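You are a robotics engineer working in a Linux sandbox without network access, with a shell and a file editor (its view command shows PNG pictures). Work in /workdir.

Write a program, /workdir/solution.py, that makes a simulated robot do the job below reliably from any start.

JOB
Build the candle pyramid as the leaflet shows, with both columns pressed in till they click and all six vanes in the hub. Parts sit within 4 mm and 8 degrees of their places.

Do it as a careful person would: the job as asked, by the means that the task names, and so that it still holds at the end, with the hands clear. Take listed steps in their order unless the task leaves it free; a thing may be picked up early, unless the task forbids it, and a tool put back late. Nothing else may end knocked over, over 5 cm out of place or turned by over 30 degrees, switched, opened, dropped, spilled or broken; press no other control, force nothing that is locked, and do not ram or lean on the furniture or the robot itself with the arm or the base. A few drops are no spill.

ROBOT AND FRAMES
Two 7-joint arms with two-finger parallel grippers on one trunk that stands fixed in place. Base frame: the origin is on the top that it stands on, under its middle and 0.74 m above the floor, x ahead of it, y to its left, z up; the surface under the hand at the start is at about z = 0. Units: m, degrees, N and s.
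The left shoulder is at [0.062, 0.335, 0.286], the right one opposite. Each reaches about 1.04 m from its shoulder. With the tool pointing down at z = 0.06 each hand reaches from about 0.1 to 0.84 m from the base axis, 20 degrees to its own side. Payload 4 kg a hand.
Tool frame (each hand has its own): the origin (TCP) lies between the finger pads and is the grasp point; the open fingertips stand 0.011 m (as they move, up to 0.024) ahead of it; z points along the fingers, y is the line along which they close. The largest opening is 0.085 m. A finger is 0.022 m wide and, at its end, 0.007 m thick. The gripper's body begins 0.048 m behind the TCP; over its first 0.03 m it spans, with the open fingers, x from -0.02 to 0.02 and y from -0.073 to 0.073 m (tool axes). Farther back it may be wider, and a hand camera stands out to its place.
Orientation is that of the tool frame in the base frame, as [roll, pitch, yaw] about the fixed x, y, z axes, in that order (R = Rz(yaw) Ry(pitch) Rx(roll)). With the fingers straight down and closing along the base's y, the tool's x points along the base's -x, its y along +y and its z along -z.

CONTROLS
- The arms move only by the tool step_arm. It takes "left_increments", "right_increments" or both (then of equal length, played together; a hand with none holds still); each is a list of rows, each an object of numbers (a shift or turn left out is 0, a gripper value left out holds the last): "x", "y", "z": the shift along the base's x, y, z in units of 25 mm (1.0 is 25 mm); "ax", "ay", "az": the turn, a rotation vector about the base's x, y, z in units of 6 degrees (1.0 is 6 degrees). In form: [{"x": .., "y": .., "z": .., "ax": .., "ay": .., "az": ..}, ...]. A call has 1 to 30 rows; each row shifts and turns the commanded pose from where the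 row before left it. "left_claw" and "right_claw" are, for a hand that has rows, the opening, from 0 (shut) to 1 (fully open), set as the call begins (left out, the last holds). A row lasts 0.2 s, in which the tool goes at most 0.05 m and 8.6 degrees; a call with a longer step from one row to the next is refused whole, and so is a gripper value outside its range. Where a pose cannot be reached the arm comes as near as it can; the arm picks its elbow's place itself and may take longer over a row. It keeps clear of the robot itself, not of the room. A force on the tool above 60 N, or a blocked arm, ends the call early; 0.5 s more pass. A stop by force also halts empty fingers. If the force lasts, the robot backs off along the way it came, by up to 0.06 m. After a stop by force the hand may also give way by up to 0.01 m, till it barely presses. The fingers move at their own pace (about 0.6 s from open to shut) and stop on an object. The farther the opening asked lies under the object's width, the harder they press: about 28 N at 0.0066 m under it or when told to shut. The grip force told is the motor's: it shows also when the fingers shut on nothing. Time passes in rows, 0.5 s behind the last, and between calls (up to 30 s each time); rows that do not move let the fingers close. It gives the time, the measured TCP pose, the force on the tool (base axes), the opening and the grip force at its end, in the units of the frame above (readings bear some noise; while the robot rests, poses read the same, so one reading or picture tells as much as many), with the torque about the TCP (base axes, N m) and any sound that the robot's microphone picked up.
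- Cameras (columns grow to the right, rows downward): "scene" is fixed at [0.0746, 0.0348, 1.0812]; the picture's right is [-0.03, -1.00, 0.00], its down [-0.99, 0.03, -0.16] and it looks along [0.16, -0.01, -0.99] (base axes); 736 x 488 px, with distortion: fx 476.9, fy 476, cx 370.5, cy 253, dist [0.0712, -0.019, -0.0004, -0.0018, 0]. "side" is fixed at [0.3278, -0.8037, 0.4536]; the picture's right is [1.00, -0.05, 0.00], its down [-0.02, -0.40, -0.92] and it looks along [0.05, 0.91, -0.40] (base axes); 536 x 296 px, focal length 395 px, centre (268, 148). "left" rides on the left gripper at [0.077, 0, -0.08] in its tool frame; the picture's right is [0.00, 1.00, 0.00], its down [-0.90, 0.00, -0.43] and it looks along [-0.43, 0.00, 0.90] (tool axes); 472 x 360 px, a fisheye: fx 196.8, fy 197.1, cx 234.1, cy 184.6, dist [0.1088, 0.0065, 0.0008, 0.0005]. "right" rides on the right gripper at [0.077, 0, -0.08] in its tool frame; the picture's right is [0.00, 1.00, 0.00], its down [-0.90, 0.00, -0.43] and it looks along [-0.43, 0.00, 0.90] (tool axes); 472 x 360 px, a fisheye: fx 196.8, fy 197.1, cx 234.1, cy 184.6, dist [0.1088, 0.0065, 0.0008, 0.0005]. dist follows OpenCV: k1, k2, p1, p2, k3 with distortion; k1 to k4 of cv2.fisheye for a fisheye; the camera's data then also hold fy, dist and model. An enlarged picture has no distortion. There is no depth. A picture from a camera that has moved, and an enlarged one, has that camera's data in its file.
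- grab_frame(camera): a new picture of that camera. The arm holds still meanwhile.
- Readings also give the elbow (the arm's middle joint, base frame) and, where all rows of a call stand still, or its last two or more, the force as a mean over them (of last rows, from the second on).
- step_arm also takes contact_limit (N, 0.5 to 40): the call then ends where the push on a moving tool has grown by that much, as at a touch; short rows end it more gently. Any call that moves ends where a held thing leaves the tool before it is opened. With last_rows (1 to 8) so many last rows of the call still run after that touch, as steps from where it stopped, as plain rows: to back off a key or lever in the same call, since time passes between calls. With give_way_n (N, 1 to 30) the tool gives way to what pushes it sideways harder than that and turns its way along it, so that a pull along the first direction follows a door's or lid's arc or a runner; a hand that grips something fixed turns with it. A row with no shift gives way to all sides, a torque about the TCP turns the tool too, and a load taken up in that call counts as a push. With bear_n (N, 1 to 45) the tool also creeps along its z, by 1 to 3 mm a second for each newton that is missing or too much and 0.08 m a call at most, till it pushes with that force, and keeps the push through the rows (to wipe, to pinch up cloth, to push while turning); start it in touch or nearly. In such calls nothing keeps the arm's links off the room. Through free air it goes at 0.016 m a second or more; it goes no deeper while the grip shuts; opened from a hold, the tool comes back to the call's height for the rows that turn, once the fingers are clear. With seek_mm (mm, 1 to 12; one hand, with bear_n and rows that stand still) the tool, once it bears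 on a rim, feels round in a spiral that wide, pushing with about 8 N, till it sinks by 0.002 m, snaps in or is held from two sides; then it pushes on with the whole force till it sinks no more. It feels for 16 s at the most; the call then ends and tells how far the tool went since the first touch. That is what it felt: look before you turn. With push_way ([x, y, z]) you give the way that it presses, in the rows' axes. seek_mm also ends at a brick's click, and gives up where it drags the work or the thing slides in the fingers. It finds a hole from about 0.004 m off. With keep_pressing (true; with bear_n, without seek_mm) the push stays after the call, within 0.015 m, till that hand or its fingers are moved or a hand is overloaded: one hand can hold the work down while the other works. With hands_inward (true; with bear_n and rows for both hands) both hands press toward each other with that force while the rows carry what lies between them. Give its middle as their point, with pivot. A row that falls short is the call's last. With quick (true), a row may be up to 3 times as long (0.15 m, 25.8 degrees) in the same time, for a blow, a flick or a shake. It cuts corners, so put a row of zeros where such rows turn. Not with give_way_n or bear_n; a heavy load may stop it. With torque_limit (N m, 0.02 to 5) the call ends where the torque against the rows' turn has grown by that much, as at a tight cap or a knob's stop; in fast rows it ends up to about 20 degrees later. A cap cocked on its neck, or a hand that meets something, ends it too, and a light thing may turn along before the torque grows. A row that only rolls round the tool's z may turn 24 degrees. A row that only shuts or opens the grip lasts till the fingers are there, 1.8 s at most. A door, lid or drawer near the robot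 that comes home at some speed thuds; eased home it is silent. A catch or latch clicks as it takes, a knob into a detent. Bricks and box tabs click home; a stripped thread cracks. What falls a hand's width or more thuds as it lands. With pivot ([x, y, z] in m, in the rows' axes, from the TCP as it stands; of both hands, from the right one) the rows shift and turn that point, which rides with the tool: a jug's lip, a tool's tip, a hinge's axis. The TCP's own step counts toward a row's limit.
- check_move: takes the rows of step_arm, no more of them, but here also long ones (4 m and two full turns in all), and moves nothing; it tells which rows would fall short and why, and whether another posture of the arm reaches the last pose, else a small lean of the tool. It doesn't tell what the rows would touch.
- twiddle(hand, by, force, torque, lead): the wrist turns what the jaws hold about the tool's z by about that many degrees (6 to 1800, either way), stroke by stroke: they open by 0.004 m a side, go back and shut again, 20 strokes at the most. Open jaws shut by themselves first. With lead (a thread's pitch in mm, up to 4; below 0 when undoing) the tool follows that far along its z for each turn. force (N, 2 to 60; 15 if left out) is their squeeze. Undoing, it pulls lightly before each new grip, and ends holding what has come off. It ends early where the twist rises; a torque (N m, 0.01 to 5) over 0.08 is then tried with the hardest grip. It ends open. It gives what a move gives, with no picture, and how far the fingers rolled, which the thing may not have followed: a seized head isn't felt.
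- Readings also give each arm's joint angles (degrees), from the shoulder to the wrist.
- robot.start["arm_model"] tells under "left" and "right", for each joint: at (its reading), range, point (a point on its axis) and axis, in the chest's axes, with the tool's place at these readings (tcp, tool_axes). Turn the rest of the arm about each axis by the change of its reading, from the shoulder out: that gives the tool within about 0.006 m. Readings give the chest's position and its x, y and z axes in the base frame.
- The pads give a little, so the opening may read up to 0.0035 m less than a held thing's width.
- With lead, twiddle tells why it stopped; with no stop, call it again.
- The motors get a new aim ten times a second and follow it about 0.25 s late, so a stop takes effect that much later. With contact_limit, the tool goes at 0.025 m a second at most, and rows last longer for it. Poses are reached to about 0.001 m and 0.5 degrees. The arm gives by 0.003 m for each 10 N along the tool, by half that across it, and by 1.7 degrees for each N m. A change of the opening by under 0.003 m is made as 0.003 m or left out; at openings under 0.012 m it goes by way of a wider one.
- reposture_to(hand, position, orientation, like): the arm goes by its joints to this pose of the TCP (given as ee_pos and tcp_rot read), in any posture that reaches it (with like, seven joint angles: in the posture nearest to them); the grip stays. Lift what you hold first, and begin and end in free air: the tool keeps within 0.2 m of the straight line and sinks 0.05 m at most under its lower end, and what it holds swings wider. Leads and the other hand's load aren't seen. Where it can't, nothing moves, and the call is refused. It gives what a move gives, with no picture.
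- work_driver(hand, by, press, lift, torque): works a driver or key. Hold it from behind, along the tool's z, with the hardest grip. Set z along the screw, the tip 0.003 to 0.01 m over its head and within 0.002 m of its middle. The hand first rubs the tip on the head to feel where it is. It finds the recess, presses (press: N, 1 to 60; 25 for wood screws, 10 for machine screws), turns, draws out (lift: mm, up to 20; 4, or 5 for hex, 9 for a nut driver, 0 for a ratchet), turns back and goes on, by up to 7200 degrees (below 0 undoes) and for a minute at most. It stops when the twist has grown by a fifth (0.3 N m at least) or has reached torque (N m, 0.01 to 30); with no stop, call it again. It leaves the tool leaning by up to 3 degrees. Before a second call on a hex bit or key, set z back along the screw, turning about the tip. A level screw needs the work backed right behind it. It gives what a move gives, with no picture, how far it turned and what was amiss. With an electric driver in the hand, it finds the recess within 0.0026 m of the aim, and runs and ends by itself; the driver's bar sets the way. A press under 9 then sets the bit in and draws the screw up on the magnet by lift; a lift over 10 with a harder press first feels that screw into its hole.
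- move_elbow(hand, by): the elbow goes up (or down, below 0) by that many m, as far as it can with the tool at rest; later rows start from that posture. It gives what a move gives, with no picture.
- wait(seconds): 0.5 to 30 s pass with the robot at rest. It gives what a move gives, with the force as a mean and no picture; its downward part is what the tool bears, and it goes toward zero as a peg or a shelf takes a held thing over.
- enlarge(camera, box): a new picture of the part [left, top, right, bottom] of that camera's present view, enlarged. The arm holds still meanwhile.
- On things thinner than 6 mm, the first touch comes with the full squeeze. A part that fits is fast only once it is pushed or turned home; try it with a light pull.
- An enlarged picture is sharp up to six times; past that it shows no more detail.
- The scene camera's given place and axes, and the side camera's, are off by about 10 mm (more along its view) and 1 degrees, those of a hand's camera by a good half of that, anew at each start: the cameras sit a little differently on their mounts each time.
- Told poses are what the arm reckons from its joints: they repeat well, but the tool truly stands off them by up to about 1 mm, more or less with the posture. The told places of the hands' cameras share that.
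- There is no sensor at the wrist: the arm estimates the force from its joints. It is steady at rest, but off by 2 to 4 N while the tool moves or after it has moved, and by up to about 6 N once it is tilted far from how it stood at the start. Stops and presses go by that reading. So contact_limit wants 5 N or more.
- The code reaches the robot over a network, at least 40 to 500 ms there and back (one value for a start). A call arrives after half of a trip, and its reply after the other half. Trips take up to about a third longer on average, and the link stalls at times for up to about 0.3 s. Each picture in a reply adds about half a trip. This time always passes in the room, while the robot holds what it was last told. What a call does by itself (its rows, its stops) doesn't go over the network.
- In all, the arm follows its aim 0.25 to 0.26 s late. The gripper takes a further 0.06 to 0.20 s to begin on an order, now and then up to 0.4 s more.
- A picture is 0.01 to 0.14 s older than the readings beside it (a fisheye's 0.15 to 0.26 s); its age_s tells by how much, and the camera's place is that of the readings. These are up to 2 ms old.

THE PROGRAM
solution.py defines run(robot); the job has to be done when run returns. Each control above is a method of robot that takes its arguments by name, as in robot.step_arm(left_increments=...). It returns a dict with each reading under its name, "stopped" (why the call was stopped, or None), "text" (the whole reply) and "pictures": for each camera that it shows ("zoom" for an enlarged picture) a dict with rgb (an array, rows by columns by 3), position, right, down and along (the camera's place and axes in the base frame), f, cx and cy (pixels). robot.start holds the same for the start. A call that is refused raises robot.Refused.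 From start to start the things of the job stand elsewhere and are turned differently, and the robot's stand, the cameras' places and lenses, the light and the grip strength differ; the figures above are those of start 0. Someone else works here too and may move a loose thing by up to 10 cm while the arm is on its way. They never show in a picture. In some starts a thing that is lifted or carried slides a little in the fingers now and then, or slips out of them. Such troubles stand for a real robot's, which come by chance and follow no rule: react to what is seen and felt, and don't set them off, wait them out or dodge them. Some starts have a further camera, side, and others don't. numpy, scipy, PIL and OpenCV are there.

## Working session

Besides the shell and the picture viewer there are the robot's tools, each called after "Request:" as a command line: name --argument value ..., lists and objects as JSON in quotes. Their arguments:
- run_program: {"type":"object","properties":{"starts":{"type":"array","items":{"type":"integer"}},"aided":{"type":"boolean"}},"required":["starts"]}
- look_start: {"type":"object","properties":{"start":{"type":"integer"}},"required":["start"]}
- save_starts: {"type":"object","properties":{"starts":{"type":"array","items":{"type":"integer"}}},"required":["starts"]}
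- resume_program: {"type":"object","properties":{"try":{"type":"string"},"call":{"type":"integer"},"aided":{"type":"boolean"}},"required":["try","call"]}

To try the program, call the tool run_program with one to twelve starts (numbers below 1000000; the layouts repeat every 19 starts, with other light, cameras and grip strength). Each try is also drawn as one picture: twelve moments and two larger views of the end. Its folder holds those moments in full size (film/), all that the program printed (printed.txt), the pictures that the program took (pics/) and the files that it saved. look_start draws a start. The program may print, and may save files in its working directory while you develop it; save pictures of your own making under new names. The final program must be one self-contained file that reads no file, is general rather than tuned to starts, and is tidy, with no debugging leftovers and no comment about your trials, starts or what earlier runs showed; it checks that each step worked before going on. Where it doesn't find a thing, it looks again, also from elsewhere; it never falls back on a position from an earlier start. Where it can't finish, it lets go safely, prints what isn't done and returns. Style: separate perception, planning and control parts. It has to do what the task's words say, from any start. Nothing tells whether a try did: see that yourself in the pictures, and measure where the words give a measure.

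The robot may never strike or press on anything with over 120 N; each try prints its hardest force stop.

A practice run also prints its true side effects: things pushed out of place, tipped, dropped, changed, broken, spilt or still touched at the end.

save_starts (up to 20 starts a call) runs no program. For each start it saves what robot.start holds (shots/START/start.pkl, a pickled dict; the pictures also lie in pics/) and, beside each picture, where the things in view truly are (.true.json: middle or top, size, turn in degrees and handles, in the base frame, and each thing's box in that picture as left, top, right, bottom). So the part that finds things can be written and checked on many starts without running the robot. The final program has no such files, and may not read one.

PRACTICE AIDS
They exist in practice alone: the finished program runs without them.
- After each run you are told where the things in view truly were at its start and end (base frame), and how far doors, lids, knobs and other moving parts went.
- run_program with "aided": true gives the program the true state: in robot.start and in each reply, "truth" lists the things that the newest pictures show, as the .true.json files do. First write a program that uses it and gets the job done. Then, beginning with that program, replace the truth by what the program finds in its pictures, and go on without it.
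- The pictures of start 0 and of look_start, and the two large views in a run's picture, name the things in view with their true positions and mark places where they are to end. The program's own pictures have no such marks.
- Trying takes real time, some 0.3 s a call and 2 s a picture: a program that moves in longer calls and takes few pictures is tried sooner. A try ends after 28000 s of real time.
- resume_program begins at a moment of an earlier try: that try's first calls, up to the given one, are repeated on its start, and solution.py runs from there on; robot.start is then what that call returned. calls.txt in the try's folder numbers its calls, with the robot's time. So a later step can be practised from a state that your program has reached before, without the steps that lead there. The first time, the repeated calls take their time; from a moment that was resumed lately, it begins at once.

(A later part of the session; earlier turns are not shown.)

```bash
cd /workdir && cat src/e_room.py src/f_find.py
```

```text
# ======================================================================================================================
# Perception 2: the room and what is known to stand in it
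# ======================================================================================================================

def walls_round(points):
    """The back wall and the left wall as (normal, offset), from points of the mat: they stand where it ends."""
    flat = points - points.mean(0)
    yaw = min(np.arange(-20, 20.1, 0.25), key=lambda a: np.ptp(flat @ turn(Z, a)[:, 0]) + (flat @ turn(Z, a)[:, 1]).max())
    return [(normal, (points @ normal).max()) for normal in turn(Z, yaw).T[:2]]


def find_walls(data):
    """The walls, from the green of the mat in a picture of the scene camera; None if there is too little of it."""
    rgb = cv2.GaussianBlur(data["rgb"], (0, 0), 1.2).astype(float) + 4
    green = (rgb[..., 1] > 1.08 * rgb[..., 0]) & (rgb[..., 1] > 1.03 * rgb[..., 2])
    green = ndimage.binary_opening(green, iterations=3)
    labels, _ = ndimage.label(green)
    pixels = np.argwhere(green & (np.bincount(labels.ravel())[labels] > 600))[::3, ::-1].astype(float)
    if len(pixels) < 2000:
        return None
    matrix = np.array([[data["f"], 0, data["cx"]], [0, data.get("fy", data["f"]), data["cy"]], [0, 0, 1]])
    flat = cv2.undistortPoints(pixels[:, None], matrix, np.array(data.get("dist", np.zeros(5)), float))[:, 0]
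    rays = np.column_stack([flat, np.ones(len(flat))]) @ np.array([data["right"], data["down"], data["along"]])
    return walls_round(data["position"] - rays * data["position"][2] / rays[:, 2:])


LOST, LOOSE, HELD, FITTED = "lost", "loose", "held", "fitted"


@dataclass(eq=False)
class Thing:
    """Something of the kit, where it was last seen. A fitted part moves with its carrier."""

    kind: str
    pose: np.ndarray = None
    score: float = 0.0
    state: str = LOST
    carrier: "Thing" = None

    @property
    def shape(self):
        return SHAPES[self.kind]

    @property
    def middle(self):
        return carry(self.pose, self.shape.middle)

    @property
    def corners(self):
        return carry(self.pose, self.shape.corners)


class Room:
    """The walls, the camera's mast, the things of the kit, and the clutter that is none of these."""

    WALL_MARGIN, CLUTTER_RADIUS = 0.01, 0.002

    def __init__(self, walls):
        self.walls, self.kit = walls, [Thing(kind) for kind, count in KIT.items() for _ in range(count)]
        x, y = (grid.ravel() for grid in np.meshgrid(np.arange(0, 0.75, 0.015), np.arange(0, 1.5, 0.015)))
        self.clutter = self.spot(x, y, np.clip(0.37 - x, 0.195, 0.28))

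    def spot(self, from_back, from_left, height=0.0):
        """The place at some distances from the two walls."""
        (back, to_back), (left, to_left) = self.walls
        return sum(np.multiply.outer(length, way) for length, way in
                   ((to_back - from_back, back), (to_left - from_left, left), (height, Z)))

    @property
    def things(self):
        """All that is known to stand somewhere."""
        return [thing for thing in self.kit if thing.state in (LOOSE, FITTED)]

    def all(self, *kinds):
        return [thing for thing in self.kit if thing.kind in kinds]

    def move(self, thing, where):
        for rider in self.kit:
            if rider.carrier is thing:
                self.move(rider, where @ inverse(thing.pose) @ rider.pose)
        thing.pose = where

    def enter(self, found):
        """Takes a thing that was found for the nearest lost one of its kind."""
        lost = [thing for thing in self.all(found.kind) if thing.state == LOST]
        thing = min(lost, key=lambda t: math.inf if t.pose is None else norm(t.middle - found.middle))
        if thing.kind == "base" and thing.pose is not None and thing.pose[:3, 0] @ found.pose[:3, 0] < 0:
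            found.pose = found.pose @ spin(180)
        self.move(thing, found.pose)
        thing.state, thing.score = LOOSE, found.score
        return thing

    def sweep(self, thing):
        """Forgets the clutter that a thing had been taken for."""
        near = cKDTree(carry(thing.pose, thing.shape.skin)[:, :2]).query(self.clutter[:, :2], distance_upper_bound=0.012)[0]
        self.clutter = self.clutter[np.isinf(near) | (self.clutter[:, 2] > thing.corners[:, 2].max() + 0.03)]

    def blockers(self, *but):
        return [(thing.shape, thing.pose) for thing in self.things if thing not in but]

    def clouds(self, *but):
        return [(MAST.skin, 0.006), (self.clutter, self.CLUTTER_RADIUS),
                *((carry(thing.pose, thing.shape.skin), 0.0) for thing in self.things if thing not in but)]

    def limits(self):
        return [(normal, offset - self.WALL_MARGIN) for normal, offset in self.walls]


# ======================================================================================================================
# Perception 3: finding the parts by their colours, and checking them by their edges
# ======================================================================================================================

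COLOURS = ("mat", "wood", "brown", "red", "green", "white")


def ramp(value, low, high):
    return np.clip((value - low) / (high - low), 0, 1)


def mat_colour(pictures):
    """The mat's colour as one camera shows it."""
    rgb = np.vstack([picture.smooth[::4, ::4].reshape(-1, 3) for picture in pictures]) / Picture.GRAIN
    green = (rgb[:, 1] > 1.03 * rgb[:, 0]) & (rgb[:, 1] > 1.06 * rgb[:, 2]) & (rgb[:, 1] > 50)
    return np.median(rgb[green], 0) if green.any() else np.array([128.0, 150.0, 123.0])


def colour_shares(rgb, mat):
    """How much some colours look like each of COLOURS, from 0 to 1."""
    clipped = ramp(rgb.max(-1), 236, 250)
    red, green, blue = np.moveaxis(rgb * (np.array([0.85, 1, 0.82]) / mat).astype(np.float32), -1, 0)
    top = np.maximum(np.maximum(red, green), blue) + 0.03
    warm, yellow = (red - green) / top, (green - blue) / top
    scarlet = ramp(warm, 0.14, 0.26) * ramp(yellow - 0.3 * warm, 0.06, 0.0)
    timber = ramp(warm, -0.03, 0.04) * ramp(warm + yellow, 0.12, 0.24) * (1 - scarlet)
    pale = ramp(yellow - warm + 0.3 * (top - 1.2), -0.04, 0.08)
    fir = ramp(warm, -0.22, -0.32)
    return np.stack([ramp(warm, -0.03, -0.08) * (1 - fir) * ramp(yellow, 0.02, 0.08) * (1 - clipped),
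                     np.maximum(timber * pale, clipped * (1 - scarlet) * ramp(warm, 0.2, 0.12)),
                     timber * (1 - pale), scarlet, fir,
                     np.maximum(ramp(warm, -0.09, -0.04), clipped) * ramp(yellow + np.maximum(warm, 0), 0.26, 0.16)
                     * ramp(top, 0.25, 0.45)], -1)


class Volume:
    """The colours that some pictures show, on average, through each cell of a box over the mat."""

    CELL, LEVEL = 2.5 * MM, 5 * MM

    def __init__(self, pictures, mats, low, high, top=0.155):
        self.low, self.count = np.array(low[:2]), np.ceil((np.array(high[:2]) - low[:2]) / self.CELL).astype(int)
        self.heights = np.arange(0, top, self.LEVEL)
        images = []
        for picture in pictures:
            shares = colour_shares(picture.smooth / np.float32(Picture.GRAIN), mats[picture.hand])
            clear = ~picture.covered()[..., None]
            images.append((np.dstack([shares, clear]) * clear * 255).astype(np.uint8))
        self.colours = np.zeros((len(self.heights), *self.count, len(COLOURS)), np.uint8)
        self.free, self.seen = (np.zeros(self.colours.shape[:3], bool) for _ in range(2))
        for level, height in enumerate(self.heights):
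            total = np.zeros((*self.count, len(COLOURS) + 1), np.uint16)
            for picture, image in zip(pictures, images):
                flat = self._flatten(picture, image, height)
                total += flat
                self.free[level] |= flat[..., 0] > 200
            self.seen[level] = total[..., -1] > 200
            self.colours[level] = total[..., :-1] * np.float32(255) / np.maximum(total[..., -1:], 300)

    def _flatten(self, picture, image, height):
        """An image of a picture, laid on the cells of one level."""
        cells = np.array([[0, self.CELL, self.low[0]], [self.CELL, 0, self.low[1]], [0, 0, height], [0, 0, 1]])
        lens = np.array([[picture.focal, 0, picture.centre[0]], [0, picture.focal, picture.centre[1]], [0, 0, 1]])
        return cv2.warpPerspective(image, lens @ through(picture.chain)[:3] @ cells, self.count[::-1].tolist(),
                                   flags=cv2.INTER_LINEAR | cv2.WARP_INVERSE_MAP)

    def places(self, cells, height=0.0):
        return np.column_stack([self.low + cells * self.CELL, np.broadcast_to(height, len(cells))])

    def mat(self):
        """Points of the bare mat."""
        return self.places(np.argwhere(ndimage.binary_opening(self.colours[0, ..., 0] > 150, iterations=2)))

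    def share(self, cells, points, colours):
        """For each cell, how much some points round it show their colours."""
        steps = np.round(points / [self.CELL, self.CELL, self.LEVEL]).astype(int)
        x, y = (np.clip(cells[:, k, None] + steps[:, k], 0, self.count[k] - 1) for k in (0, 1))
        return self.colours[np.clip(steps[:, 2], 0, len(self.heights) - 1), x, y, colours] / np.float32(255)

    def propose(self, kind, most):
        """The poses in which the colours best match a kind of part, as (match, pose)."""
        found = []
        for roll, pitch in RESTS[kind]:
            period = 360 if pitch % 180 else OUTLINE_PERIODS.get(kind, 1)
            for level in (0.0,) if kind in ("base", "holder", "rack") else (0.0, 0.009, 0.018):
                found += self._match(SHAPES[kind], resting(kind, roll, pitch, level), period, most, 1 - 3 * level)
        return sorted(found, key=lambda entry: -entry[0])

    def _match(self, shape, rest, period, most, worth):
        inner, outer, colours, weights = template(shape, rest)
        key = np.flatnonzero(colours == np.bincount(colours).argmax())
        anchor = key[(norm(inner[key, :2]) - 0.01 * inner[key, 2]).argmin()]
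        level = min(round(inner[anchor, 2] / self.LEVEL), len(self.heights) - 1)
        stride = 1 if shape.radius < 0.03 else 2 if shape.radius < 0.11 else 3
        marks = np.argwhere(self.colours[level, ::stride, ::stride, colours[anchor]] > 90) * stride
        best, yaws = np.zeros(self.count, np.float32), np.zeros(self.count, np.float32)
        for yaw in np.arange(0, period, 15 if shape.radius < 0.03 else 7.5):
            inside, outside = inner @ turn(Z, yaw).T, outer @ turn(Z, yaw).T
            cells = np.clip(marks - np.round(inside[anchor, :2] / self.CELL).astype(int), 0, self.count - 1)
            cells = cells[self.share(cells, inside[::6], colours[::6]).mean(1) > 0.25]
            score = (self.share(cells, inside, colours) - 0.9 * self.share(cells, outside, colours)) @ weights
            better = score > best[tuple(cells.T)]
            best[tuple(cells[better].T)], yaws[tuple(cells[better].T)] = score[better], yaw
        peaks = np.argwhere((best > 0.2) & (best == ndimage.maximum_filter(best, 9)))
        peaks = peaks[np.argsort(-best[tuple(peaks.T)])[:most]]
        return [(worth * best[tuple(cell)], pose(place, turn(Z, yaws[tuple(cell)])) @ rest)
                for cell, place in zip(peaks, self.places(peaks))]

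    def clutter(self, known, walls):
        """Points on all that stands on the mat and is none of the known (shape, pose). Leaflets lean on the back wall."""
        places = self.places(np.argwhere(np.ones(self.count))).reshape(*self.count, 3)
        from_back, from_left = (offset - places @ normal for normal, offset in walls)
        taken = np.zeros(self.count, np.uint8)
        for shape, where in known:
            for solid in shape.solids:
                cells = (carry(where, solid.corners)[:, :2] - self.low) / self.CELL
                cv2.fillConvexPoly(taken, cv2.convexHull(cells[:, ::-1].round().astype(np.int32)), 1)
        ground = ~self.free[0] & self.seen[0] & (ndimage.distance_transform_edt(1 - taken) * self.CELL > 0.008)
        ground = ndimage.binary_opening(ground, np.ones((3, 3)))
        sheet = ndimage.uniform_filter(self.colours[0, ..., COLOURS.index("white")] / 255 * ground, 25) > 0.3
        sheet = np.maximum.accumulate(sheet & (from_back < 0.24), 0)
        ground |= ndimage.binary_erosion(sheet, iterations=8)
        paper = ndimage.binary_dilation(sheet, iterations=8) & ground
        tallest = np.where(paper, np.minimum(2.1 * self.CELL * np.cumsum(paper, 0) + 0.012, 0.28), 0.13)
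        carved = np.where(self.free.any(0), self.free.argmax(0) * self.LEVEL, 1.0)
        heights = ndimage.grey_opening(np.minimum(tallest, np.where(sheet, 1.0, carved)) * ground, 3)
        heights = ndimage.maximum_filter(heights, 2)[::2, ::2]
        full = heights[..., None] > np.arange(0, 0.29, self.LEVEL)
        inside = (np.minimum(from_back, from_left) > 0.012)[::2, ::2, None]
        cells = np.argwhere(full & ~ndimage.binary_erosion(full, border_value=1) & inside)
        return self.places(2 * cells[:, :2] - 0.5, (cells[:, 2] + 1) * self.LEVEL)


def template(shape, rest):
    """Points just inside and just outside a part's outline from above, with their colours and weights."""
    eye = carry(inverse(rest), 0.6 * Z)
    index, kinds = shape.candidates(eye)
    index = index[kinds == OUTLINE]
    index = index[::max(1, len(index) // 300)]
    index = index[~shape.hides(eye, shape.points[index], -0.04 * MM)]
    points, outward = carry(rest, shape.points[index]), unit(shape.outward[index] @ rest[:3, :3].T * [1, 1, 0])
    depth = np.clip(0.07 * shape.radius, 2.5 * MM, 6 * MM)
    inner, outer, owners = points - depth * outward, points + 1.5 * depth * outward, shape.owner[index]
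    keep = np.flatnonzero(~shape.hides(eye, carry(inverse(rest), outer * [1, 1, 0]), 0.5 * MM))
    keep = keep[::max(1, len(keep) // 36)]
    middles = carry(rest, [solid.middle for solid in shape.solids])
    inner, outer = np.vstack([inner[keep], middles]), np.vstack([outer[keep], outer[keep[np.arange(len(middles)) % len(keep)]]])
    names = [shape.solids[k].colour for k in [*owners[keep], *range(len(middles))]]
    usable = np.array([name in COLOURS for name in names]) & (inner[:, 2] < 0.15)
    colours = np.array([COLOURS.index(name) for name in itertools.compress(names, usable)])
    weights = 1 / np.sqrt(np.bincount(colours)[colours])
    return inner[usable], outer[usable], colours, weights / weights.sum()


def colour_support(sightings, mats):
    """How much the pictures show a shape's own colours just inside its outline."""
    shares = []
    for sighting in (s for s in sightings if len(s.points)):
        picture, shape = sighting.picture, sighting.shape
        names = [shape.solids[k].colour for k in shape.owner[sighting.index]]
        use = (sighting.kinds == OUTLINE) & np.isin(names, COLOURS)
        if use.any():
            inside = sighting.pixels[use] - sighting.normals[use] * max(2.0, 1.3 * MM * picture.focal / sighting.depth)
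            looks = colour_shares(picture.sample(inside[None])[0], mats[picture.hand])
            looks[:, 1:3] = np.maximum(looks[:, 1:3], 0.7 * looks[:, 2:0:-1])
            shares.append(looks[np.arange(use.sum()), [COLOURS.index(n) for n in itertools.compress(names, use)]])
    return float(np.concatenate(shares).mean()) if shares else 0.0


def best_spin(kind, guess, pictures, blockers):
    """A round part's pose, turned about its axis to where the pictures show its holes."""
    def agreement(angle):
        sightings = [Sighting(picture, SHAPES[kind], [guess @ spin(angle)], blockers) for picture in pictures]
        return sum(s.agreement(np.zeros((1, 2)))[0] * len(s.points) for s in sightings if s.trace() >= 12)
    return guess @ spin(max(np.arange(0, HOLE_PERIODS[kind], 4.0 if kind == "base" else 6.0), key=agreement))


def best_shift(sightings, middle, reach):
    """The shift of a thing, of up to reach along each axis, at which all pictures agree best with its edges."""
    steps = [np.arange(-(length // 0.002), length // 0.002 + 1) * 0.002 for length in reach]
    shifts = np.stack(np.meshgrid(*steps), -1).reshape(-1, 3)
    scores = sum(s.agreement(s.picture.project(middle + shifts) - s.picture.project(middle)) * len(s.points)
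                 for s in sightings)
    return shifts[scores.argmax()]


def examine(kind, guess, pictures, mats, blockers=(), reach=(7, 7, 9), twist=(8, 8, 10), spun=False):
    """Fits a part to pictures from afar, from a guess that is off by up to reach in mm and by about the twist.

    Its score tells how well edges and colours bear it out.
    """
    shape, middle = SHAPES[kind], carry(guess, SHAPES[kind].middle)
    sightings = [Sighting(picture, shape, [guess], blockers) for picture in pictures
                 if picture.shows(picture.project(middle), -shape.radius * picture.focal)]
    sightings = sorted((s for s in sightings if s.trace() >= 12), key=lambda s: -len(s.points))[:6]
    if not sightings:
        return Thing(kind, guess)
    guess, pictures = shifted(guess, best_shift(sightings, middle, np.array(reach) * MM)), [s.picture for s in sightings]
    place = Unknown(guess @ pose(shape.middle), np.array(reach) / 2, twist)
    sightings = [Sighting(picture, shape, [place, pose(-shape.middle)], blockers) for picture in pictures]
    support = fit(sightings, [place], rounds=(6, 4.5, 3.5, 2.5))
    found = place.value @ pose(-shape.middle)
    if kind in HOLE_PERIODS and not spun and support > 0.25:
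        return examine(kind, best_spin(kind, found, pictures[:3], blockers), pictures, mats, blockers, reach, twist, True)
    return Thing(kind, found, support * min(1.0, 0.2 + colour_support(sightings, mats)))


def levelled(thing):
    """The pose of a thing stood upright on the mat, if it nearly is so; else None."""
    if thing.kind != "vane" and lean(thing.pose) < (25 if thing.kind == "knob" else 9) and thing.pose[2, 3] < 0.004:
        rot = turn_onto(thing.pose[:3, 2], Z) @ thing.pose[:3, :3]
        return pose((thing.middle - rot @ thing.shape.middle) * [1, 1, 0], rot)
    return None


def polish(thing, pictures, mats, blockers):
    """Tries turned guesses for a thing that fits poorly, and stands one that nearly stands on the mat upright."""
    chance = np.random.default_rng(0)
    for _ in range(10):
        if thing.score < 0.68:
            about = thing.pose @ pose(thing.shape.middle)
            step = np.concatenate([np.zeros(3), chance.normal(0, min(0.25, 0.007 / thing.shape.radius), 3)])
            guess = nudged(about, step) @ pose(-thing.shape.middle)
            thing = max(thing, examine(thing.kind, guess, pictures, mats, blockers), key=lambda t: t.score)
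    guess = levelled(thing)
    if guess is not None and not any(shape.holds(carry(inverse(at), guess[None, :3, 3]), MM) for shape, at in blockers):
        standing = examine(thing.kind, guess, pictures, mats, blockers, (4, 4, 0.2), (0.1, 0.1, 5))
        if standing.score > 0.9 * thing.score:
            return standing
    return thing


def overlap(one, other):
    """Whether two things can't both be where they are."""
    if norm(one.middle - other.middle) > one.shape.radius + other.shape.radius:
        return False
    for a, b in ((one, other), (other, one)):
        points = carry(inverse(b.pose) @ a.pose, a.shape.skin[::max(1, len(a.shape.skin) // 200)])
        if b.shape.holds(points, 1.5 * MM).mean() > 0.33:
            return True
    return False


def best_of(things, wanted, known):
    """The best things, up to so many of each wanted kind, that stand neither in each other nor in the known ones."""
    kept = []
    for thing in sorted(things, key=lambda t: -t.score):
        if (sum(k.kind == thing.kind for k in kept) < wanted[thing.kind] and thing.corners[:, 2].min() > -4 * MM
                and not any(overlap(thing, k) for k in known + kept)):
            kept.append(thing)
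    return kept


def find_parts(volume, pictures, mats, wanted, known):
    """Up to so many things of each wanted kind that the pictures show besides the known ones."""
    found = []
    for kind, count in wanted.items():
        tried, others = [], known + [thing for thing in found if thing.score > 0.6]
        blockers = [(thing.shape, thing.pose) for thing in others]
        proposals = volume.propose(kind, count + 4)
        for match, guess in proposals:
            hunch = Thing(kind, guess)
            rivals = [(m, t) for m, t in tried if norm(t.middle - hunch.middle) < 0.02]
            sure = [t for _, t in tried if t.score > 0.7]
            if (len(rivals) >= 4 or any(match < 0.65 * m for m, _ in rivals) or len(tried) > 5 * count + 10
                    or (len(sure) >= 2 * count and match < 0.5 * proposals[0][0])
                    or any(overlap(hunch, other) for other in others)):
                continue
            tried.append((match, examine(kind, guess, pictures, mats, blockers)))
        found += [thing for _, thing in tried if thing.score > 0.25]
    found = best_of(found, wanted, known)
    found = [polish(thing, pictures, mats, [(t.shape, t.pose) for t in known + found if t is not thing]) for thing in found]
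    return best_of([thing for thing in found if thing.score > 0.45], wanted, known)


def calibrate(pictures, things):
    """Fits each hand's camera mount and each arm's offset to pictures of big things; mends the pictures' chains."""
    lenses = {hand: Unknown(inverse(MOUNT), 6, 0.7) for hand in HANDS}
    offsets = {hand: Unknown(np.eye(4), 0.7, 0.001) for hand in HANDS}
    places = [Unknown(thing.pose, (6, 6, 0.2), (0.03, 0.03, 4)) for thing in things]
    for picture in pictures:
        picture.chain = [picture.wobble, lenses[picture.hand], picture.chain[2], offsets[picture.hand]]
    sightings = [Sighting(picture, thing.shape, [place]) for picture in pictures for thing, place in zip(things, places)]
    sightings = [s for s in sightings if s.trace() > 60]
    unknowns = [*lenses.values(), *offsets.values(), *places, *{s.picture.wobble: 0 for s in sightings}]
    fit(sightings, unknowns, 0.016, (7, 5, 4))
    support = fit(sightings, unknowns)
    for thing, place in zip(things, places):
        thing.pose = place.value
    return lenses, {hand: -offset.value[:3, 3] for hand, offset in offsets.items()}, support
```

```bash
cd /workdir && cat src/g_motion.py
```

```text
# ======================================================================================================================
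# Planning 1: postures and ways of the arms
# ======================================================================================================================

SWINGS = np.arange(-70.0, 71.0, 10.0)
TRAVEL_HEIGHTS = (0.13, 0.19, 0.25, 0.31, 0.37, 0.43)


class Arm:
    """Shoulder, elbow and wrist as a ball joint, a hinge and a ball joint."""

    GIRTHS = np.array([70, 60, 55, 55, 55, 60, 72, 60, 50, 48, 52, 62, 50]) * MM

    def __init__(self, model, chest):
        points, axes, frame = np.array(model["point"]), unit(model["axis"]), np.eye(4)
        straight = []
        for point, axis, at in zip(points, axes, model["at"]):
            straight.append((carry(frame, point), frame[:3, :3] @ axis))
            rot = turn(axis, -at)
            frame = frame @ pose(point - rot @ point, rot)
        self.signs = np.array([np.sign(axis[2 if i % 2 == 0 else 1]) for i, (_, axis) in enumerate(straight)])
        heights = [point[2] for point, _ in straight]
        self.shoulder = np.array([straight[0][0][0], straight[0][0][1], heights[1]]) + chest
        self.upper, self.fore = heights[3] - heights[1], heights[5] - heights[3]
        self.hand = carry(frame, model["tcp"])[2] - heights[5]
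        self.limits = np.array(model["range"])

    def _links(self, joints):
        """The tool's pose, the elbow, the wrist and the joints' axes."""
        rot, rots = np.eye(3), []
        for k, angle in enumerate(np.radians(joints * self.signs)):
            c, s = math.cos(angle), math.sin(angle)
            rot = rot @ ([[c, 0, s], [0, 1, 0], [-s, 0, c]] if k % 2 else [[c, -s, 0], [s, c, 0], [0, 0, 1]])
            rots.append(rot)
        elbow = self.shoulder + self.upper * rots[1][:, 2]
        wrist = elbow + self.fore * rots[3][:, 2]
        axes = np.array([r[:, 1 if k % 2 else 2] for k, r in enumerate(rots)]) * self.signs[:, None]
        return pose(wrist + self.hand * rot[:, 2], rot * [-1, -1, 1]), elbow, wrist, axes

    @property
    def foot(self):
        """The pillar and the shoulder as balls, (middles, radii)."""
        return np.linspace(self.shoulder * [1, 1, 0], self.shoulder, 12), np.array([52] * 8 + [58, 66, 72, 72]) * MM

    def tool(self, joints):
        return self._links(joints)[0]

    def balls(self, joints):
        """The middles of the balls that stand for the links; GIRTHS are their radii."""
        tool, elbow, wrist, _ = self._links(joints)
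        return np.vstack([np.linspace(self.shoulder, elbow, 7), np.linspace(elbow, wrist, 6)[1:],
                          wrist + 0.07 * tool[:3, 2]])

    def follow(self, joints, tools):
        """The postures that the least joint motion passes through, or None if the way can't be followed."""
        out = []
        for goal in tools:
            for _ in range(2):
                tool, elbow, wrist, axes = self._links(joints)
                levers = tool[:3, 3] - np.array([self.shoulder] * 3 + [elbow] + [wrist] * 3)
                error = np.concatenate([goal[:3, 3] - tool[:3, 3], np.cross(tool[:3, :3].T, goal[:3, :3].T).sum(0) / 2])
                rates = np.hstack([np.cross(axes, levers), axes])
                step = np.degrees(rates @ np.linalg.solve(rates.T @ rates + 1e-6 * np.eye(6), error))
                joints = joints + step
                if np.abs(step).max() > 16 or self.slack(joints) < -2:
                    return None
            out.append(joints)
        return np.array(out)

    @staticmethod
    def _ball_joint(rots, flip):
        """The z, y, z angles of rotations, with the y angle of the given sign."""
        bend = flip * np.arccos(np.clip(rots[:, 2, 2], -1, 1))
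        return np.degrees([np.arctan2(flip * rots[:, 1, 2], flip * rots[:, 0, 2]), bend,
                           np.arctan2(flip * rots[:, 2, 1], -flip * rots[:, 2, 0])]).T

    def postures(self, tool):
        """The joint angles [wrist flip, swing, joint] for a tool pose, or None; swing 0 has the elbow highest."""
        wrist = tool[:3, 3] - self.hand * tool[:3, 2]
        span = norm(wrist - self.shoulder)
        cos_bend = (span ** 2 - self.upper ** 2 - self.fore ** 2) / (2 * self.upper * self.fore)
        if abs(cos_bend) >= 0.97:
            return None
        way = (wrist - self.shoulder) / span
        up = unit(Z - way[2] * way)
        along = (span ** 2 + self.upper ** 2 - self.fore ** 2) / (2 * span)
        a = np.radians(SWINGS)[:, None]
        out = np.cos(a) * up + np.sin(a) * np.cross(way, up)
        elbows = self.shoulder + along * way + math.sqrt(self.upper ** 2 - along ** 2) * out
        upper, fore, hinge = unit(elbows - self.shoulder), unit(wrist - elbows), np.cross(out, way)
        at_shoulder = np.stack([np.cross(hinge, upper), hinge, upper], 2)
        at_wrist = np.stack([np.cross(hinge, fore), hinge, fore], 1) @ (tool[:3, :3] * [-1, -1, 1])
        bend = np.full((len(SWINGS), 1), math.degrees(math.acos(cos_bend)))
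        forward, backward = (self._ball_joint(at_shoulder, flip) for flip in (1, -1))
        first = np.where(np.abs(forward[:, 2:]) <= 90, forward, backward)
        return np.array([np.hstack([first, bend, self._ball_joint(at_wrist, flip)]) for flip in (1, -1)]) * self.signs

    def slack(self, joints):
        """How far the joint nearest to an end of its range is from it."""
        return np.minimum(joints - self.limits[:, 0], self.limits[:, 1] - joints).min(-1)


class Space:
    """What one arm has to keep clear of: the top, walls as (normal, offset), and clouds as (points, radius)."""

    def __init__(self, arm, joints, clouds, walls):
        self.arm, self.joints, self.walls = arm, joints, walls
        clouds = [(points, radius) for points, radius in clouds if len(points)]
        self.points = np.vstack([points for points, _ in clouds]).astype(np.float32)
        self.radii = np.concatenate([np.broadcast_to(radius, len(points)) for points, radius in clouds])
        thick = self.radii > 0.02
        self.thick, self.thin = (self.points[thick], self.radii[thick]), cKDTree(self.points[~thick])

    def _room_gap(self, points, radii=0.0):
        return min(np.min(offset - points @ normal - radii) for normal, offset in self.walls)

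    def ball_gap(self, centres, radii):
        """How far some balls are from everything, up to 0.05 m."""
        thin = self.thin.query(centres, distance_upper_bound=np.max(radii) + 0.05)[0] - radii
        thick = (norm(centres[:, None] - self.thick[0]) - self.thick[1]).min(1) - radii
        return min(thin.min(), thick.min(), np.min(centres[:, 2] - radii), self._room_gap(centres, radii), 0.05)

    def arm_gap(self, joints):
        return self.ball_gap(self.arm.balls(joints)[3:], Arm.GIRTHS[3:])

    def hand_gap(self, tool, opening):
        """How far the hand is from everything, up to 0.03 m."""
        blocks, corners = gripper_blocks(opening), carry(tool, gripper_shape(opening).corners)
        gap = min(corners[:, 2].min(), self._room_gap(corners), 0.03)
        local = (self.points - tool[:3, 3].astype(np.float32)) @ tool[:3, :3].astype(np.float32)
        local[:, 1] = np.abs(local[:, 1])
        beyond = np.maximum(np.maximum(np.abs(local[:, 0] - 0.022) - 0.077, local[:, 1] - 0.076), local[:, 2] - 0.025)
        near = np.flatnonzero(beyond - self.radii < gap)
        if len(near):
            outside = np.maximum(np.maximum(blocks[:, 0:6:2] - local[near, None], local[near, None] - blocks[:, 1:6:2]), 0)
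            across = np.maximum(np.hypot(outside[..., 0], outside[..., 1]) - blocks[:, 6], 0)
            gap = min(gap, (np.hypot(across, outside[..., 2]).min(1) - self.radii[near]).min())
        return gap

    def gap(self, tool, opening, load):
        """How far the hand and its load, as points in the tool's frame, are from everything."""
        gap = self.hand_gap(tool, opening)
        return gap if load is None else min(gap, self.ball_gap(carry(tool, load), 0.0))

    def posture(self, tools):
        """The best posture for the first of some tool poses from which the others are reached, and its cost."""
        postures = [self.arm.postures(tool) for tool in tools]
        if any(p is None for p in postures):
            return None, math.inf
        postures = np.array(postures)
        slack = self.arm.slack(postures).min(0)
        jump = np.abs(np.diff(postures[..., 3:], axis=0)).max((0, 3)) if len(tools) > 1 else 0
        travel = np.abs(postures[0] - self.joints).max(-1)
        cost = (0.2 * np.abs(SWINGS) + 0.1 * np.abs(postures[0, ..., 2]) + 1.5 * np.maximum(0, 25 - slack)
                + np.array([[0], [30]]) + 0.1 * travel + np.where((slack < 7) | (jump > 60), math.inf, 0))
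        best = None, math.inf
        for flip, swing in list(zip(*np.unravel_index(np.argsort(cost, None), cost.shape)))[:12]:
            if cost[flip, swing] >= best[1]:
                break
            gap = min(self.arm_gap(joints) for joints in postures[:, flip, swing])
            total = cost[flip, swing] + 500 * (0.05 - gap)
            if gap > 0.02 and total < best[1]:
                best = postures[0, flip, swing], total
        return best

    def trace(self, joints, stops):
        """The postures along straight moves through some tool poses, or None if the arm can't make them safely."""
        poses = [self.arm.tool(joints)] + list(stops)
        path = self.arm.follow(joints, [tool for a, b in zip(poses, poses[1:]) for tool in line(a, b)])
        if path is None or self.arm.slack(path).min() < min(4, self.arm.slack(joints) - 0.5):
            return None
        least = min(0.008, self.arm_gap(joints) - 0.002)
        return path if all(self.arm_gap(posture) >= least for posture in path[::-2]) else None

    def free(self, tools, opening, load, margin):
        return all(self.gap(tool, opening, load) >= margin for tool in tools)

    def _swing(self, start, end, opening, load):
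        """The postures in which a move by the joints is made, leg by leg, or None if it isn't free."""
        path = np.linspace(start, end, 2 + int(np.abs(end - start).sum() / 4))
        tools = [self.arm.tool(joints) for joints in path]
        tilts = [180 - lean(tool) for tool in tools]
        if load is not None and max(tilts) > max(tilts[0], tilts[-1]) + 15:
            return None
        least = min(0.01, self.arm_gap(start) - 0.002)
        if any(self.arm_gap(joints) < least for joints in path) or not self.free(tools, opening, load, 0.027):
            return None
        return self._legs(path, np.array([tool[:3, 3] for tool in tools]))

    def _legs(self, path, places):
        """Splits a path till the tool keeps near the straight line of each leg."""
        chord = np.linspace(places[0], places[-1], len(places))
        if norm(places - chord).max() < 0.15 and places[:, 2].min() > chord[:, 2].min() - 0.035:
            return [path[-1]]
        half = len(path) // 2
        return self._legs(path[:half + 1], places[:half + 1]) + self._legs(path[half:], places[half:])

    def route(self, stops, opening, load, floor):
        """Steps that bring the tool to the first stop, in a posture that reaches the others; None if there are none.

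        A step is a tool pose to go to in a straight line, or a posture to go to by the joints.
        Hand and load travel above the floor.
        """
        here, straight, ends = self.arm.tool(self.joints), None, []
        best, _ = self.posture(stops)
        if best is None:
            return None
        lowest = min(here[2, 3], stops[0][2, 3])
        floor += 0.025 if load is None else max(0.025, -(load @ here[2, :3]).min(), -(load @ stops[0][2, :3]).min())
        floor = max(lowest, floor if norm(here[:2, 3] - stops[0][:2, 3]) > 0.04 else 0)
        for height in [floor, *(h for h in TRAVEL_HEIGHTS if h > floor + 0.02)]:
            start, end = raised(here, height), raised(stops[0], height)
            least = min(0.003, self.gap(here, opening, load) - MM, self.gap(stops[0], opening, load) - MM)
            rise = self.trace(self.joints, [start])
            if rise is None:
                start = shifted(start, 0.08 * unit((self.arm.shoulder - here[:3, 3]) * [1, 1, 0]))
                rise = self.trace(self.joints, [start])
            if rise is None or not self.free(line(here, start) + line(stops[0], end), opening, load, least):
                continue
            for way, posture in self._straight_ways(rise[-1], start, end, stops, opening, load):
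                straight = straight or way
                if norm(self.arm.balls(posture) - self.arm.balls(best)).max() < 0.1:
                    return way
            posture, _ = self.posture([end, *stops])
            if posture is not None and self.trace(posture, stops) is not None:
                ends.append((start, rise[-1], posture))
                legs = self._swing(rise[-1], posture, opening, load)
                if legs:
                    return [start, *legs, stops[0]]
        if straight or not ends:
            return straight
        return self._detour(ends[-2:], stops[0], opening, load)

    def _straight_ways(self, joints, start, end, stops, opening, load):
        """Free routes of straight moves, with the hand turning the short way or the long way, and their last postures."""
        margin = min(0.015, 0.2 * norm(start[:3, 3] - end[:3, 3]) + 0.03 * norm(difference(start, end)[3:]))
        middle = between(start, end, 0.5)
        for vias in ([], [pose(middle[:3, 3], turn(Z, 180) @ middle[:3, :3])]):
            way = [start, *vias, end]
            path = self.trace(joints, [*way[1:], stops[0]])
            if path is None or self.arm.slack(path).min() < min(8, self.arm.slack(joints) - 0.5):
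                continue
            tools = [tool for a, b in zip(way, way[1:]) for tool in line(a, b)]
            if self.trace(path[-1], stops) is not None and self.free(tools, opening, load, margin):
                yield [*way, stops[0]], path[-1]

    def _detour(self, ends, stop, opening, load):
        """A route by way of one more posture, for one of some (tool pose, first posture, last posture)."""
        chance = np.random.default_rng(0)
        for attempt in range(80):
            start, first, last = ends[attempt % len(ends)]
            halfway = first + chance.uniform(0.2, 0.8) * (last - first)
            tool = raised(shifted(self.arm.tool(halfway), chance.normal(0, 0.02 + attempt * 0.0015, 3)), start[2, 3])
            postures = self.arm.postures(tool)
            via = None if postures is None else postures[0, chance.integers(2, len(SWINGS) - 2)]
            if via is not None and self.arm.slack(via) > 8 and np.abs(via - halfway).max() < 110:
                out = self._swing(first, via, opening, load)
                back = out and self._swing(via, last, opening, load)
                if back:
                    return [start, *out, *back, stop]
        return None
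```

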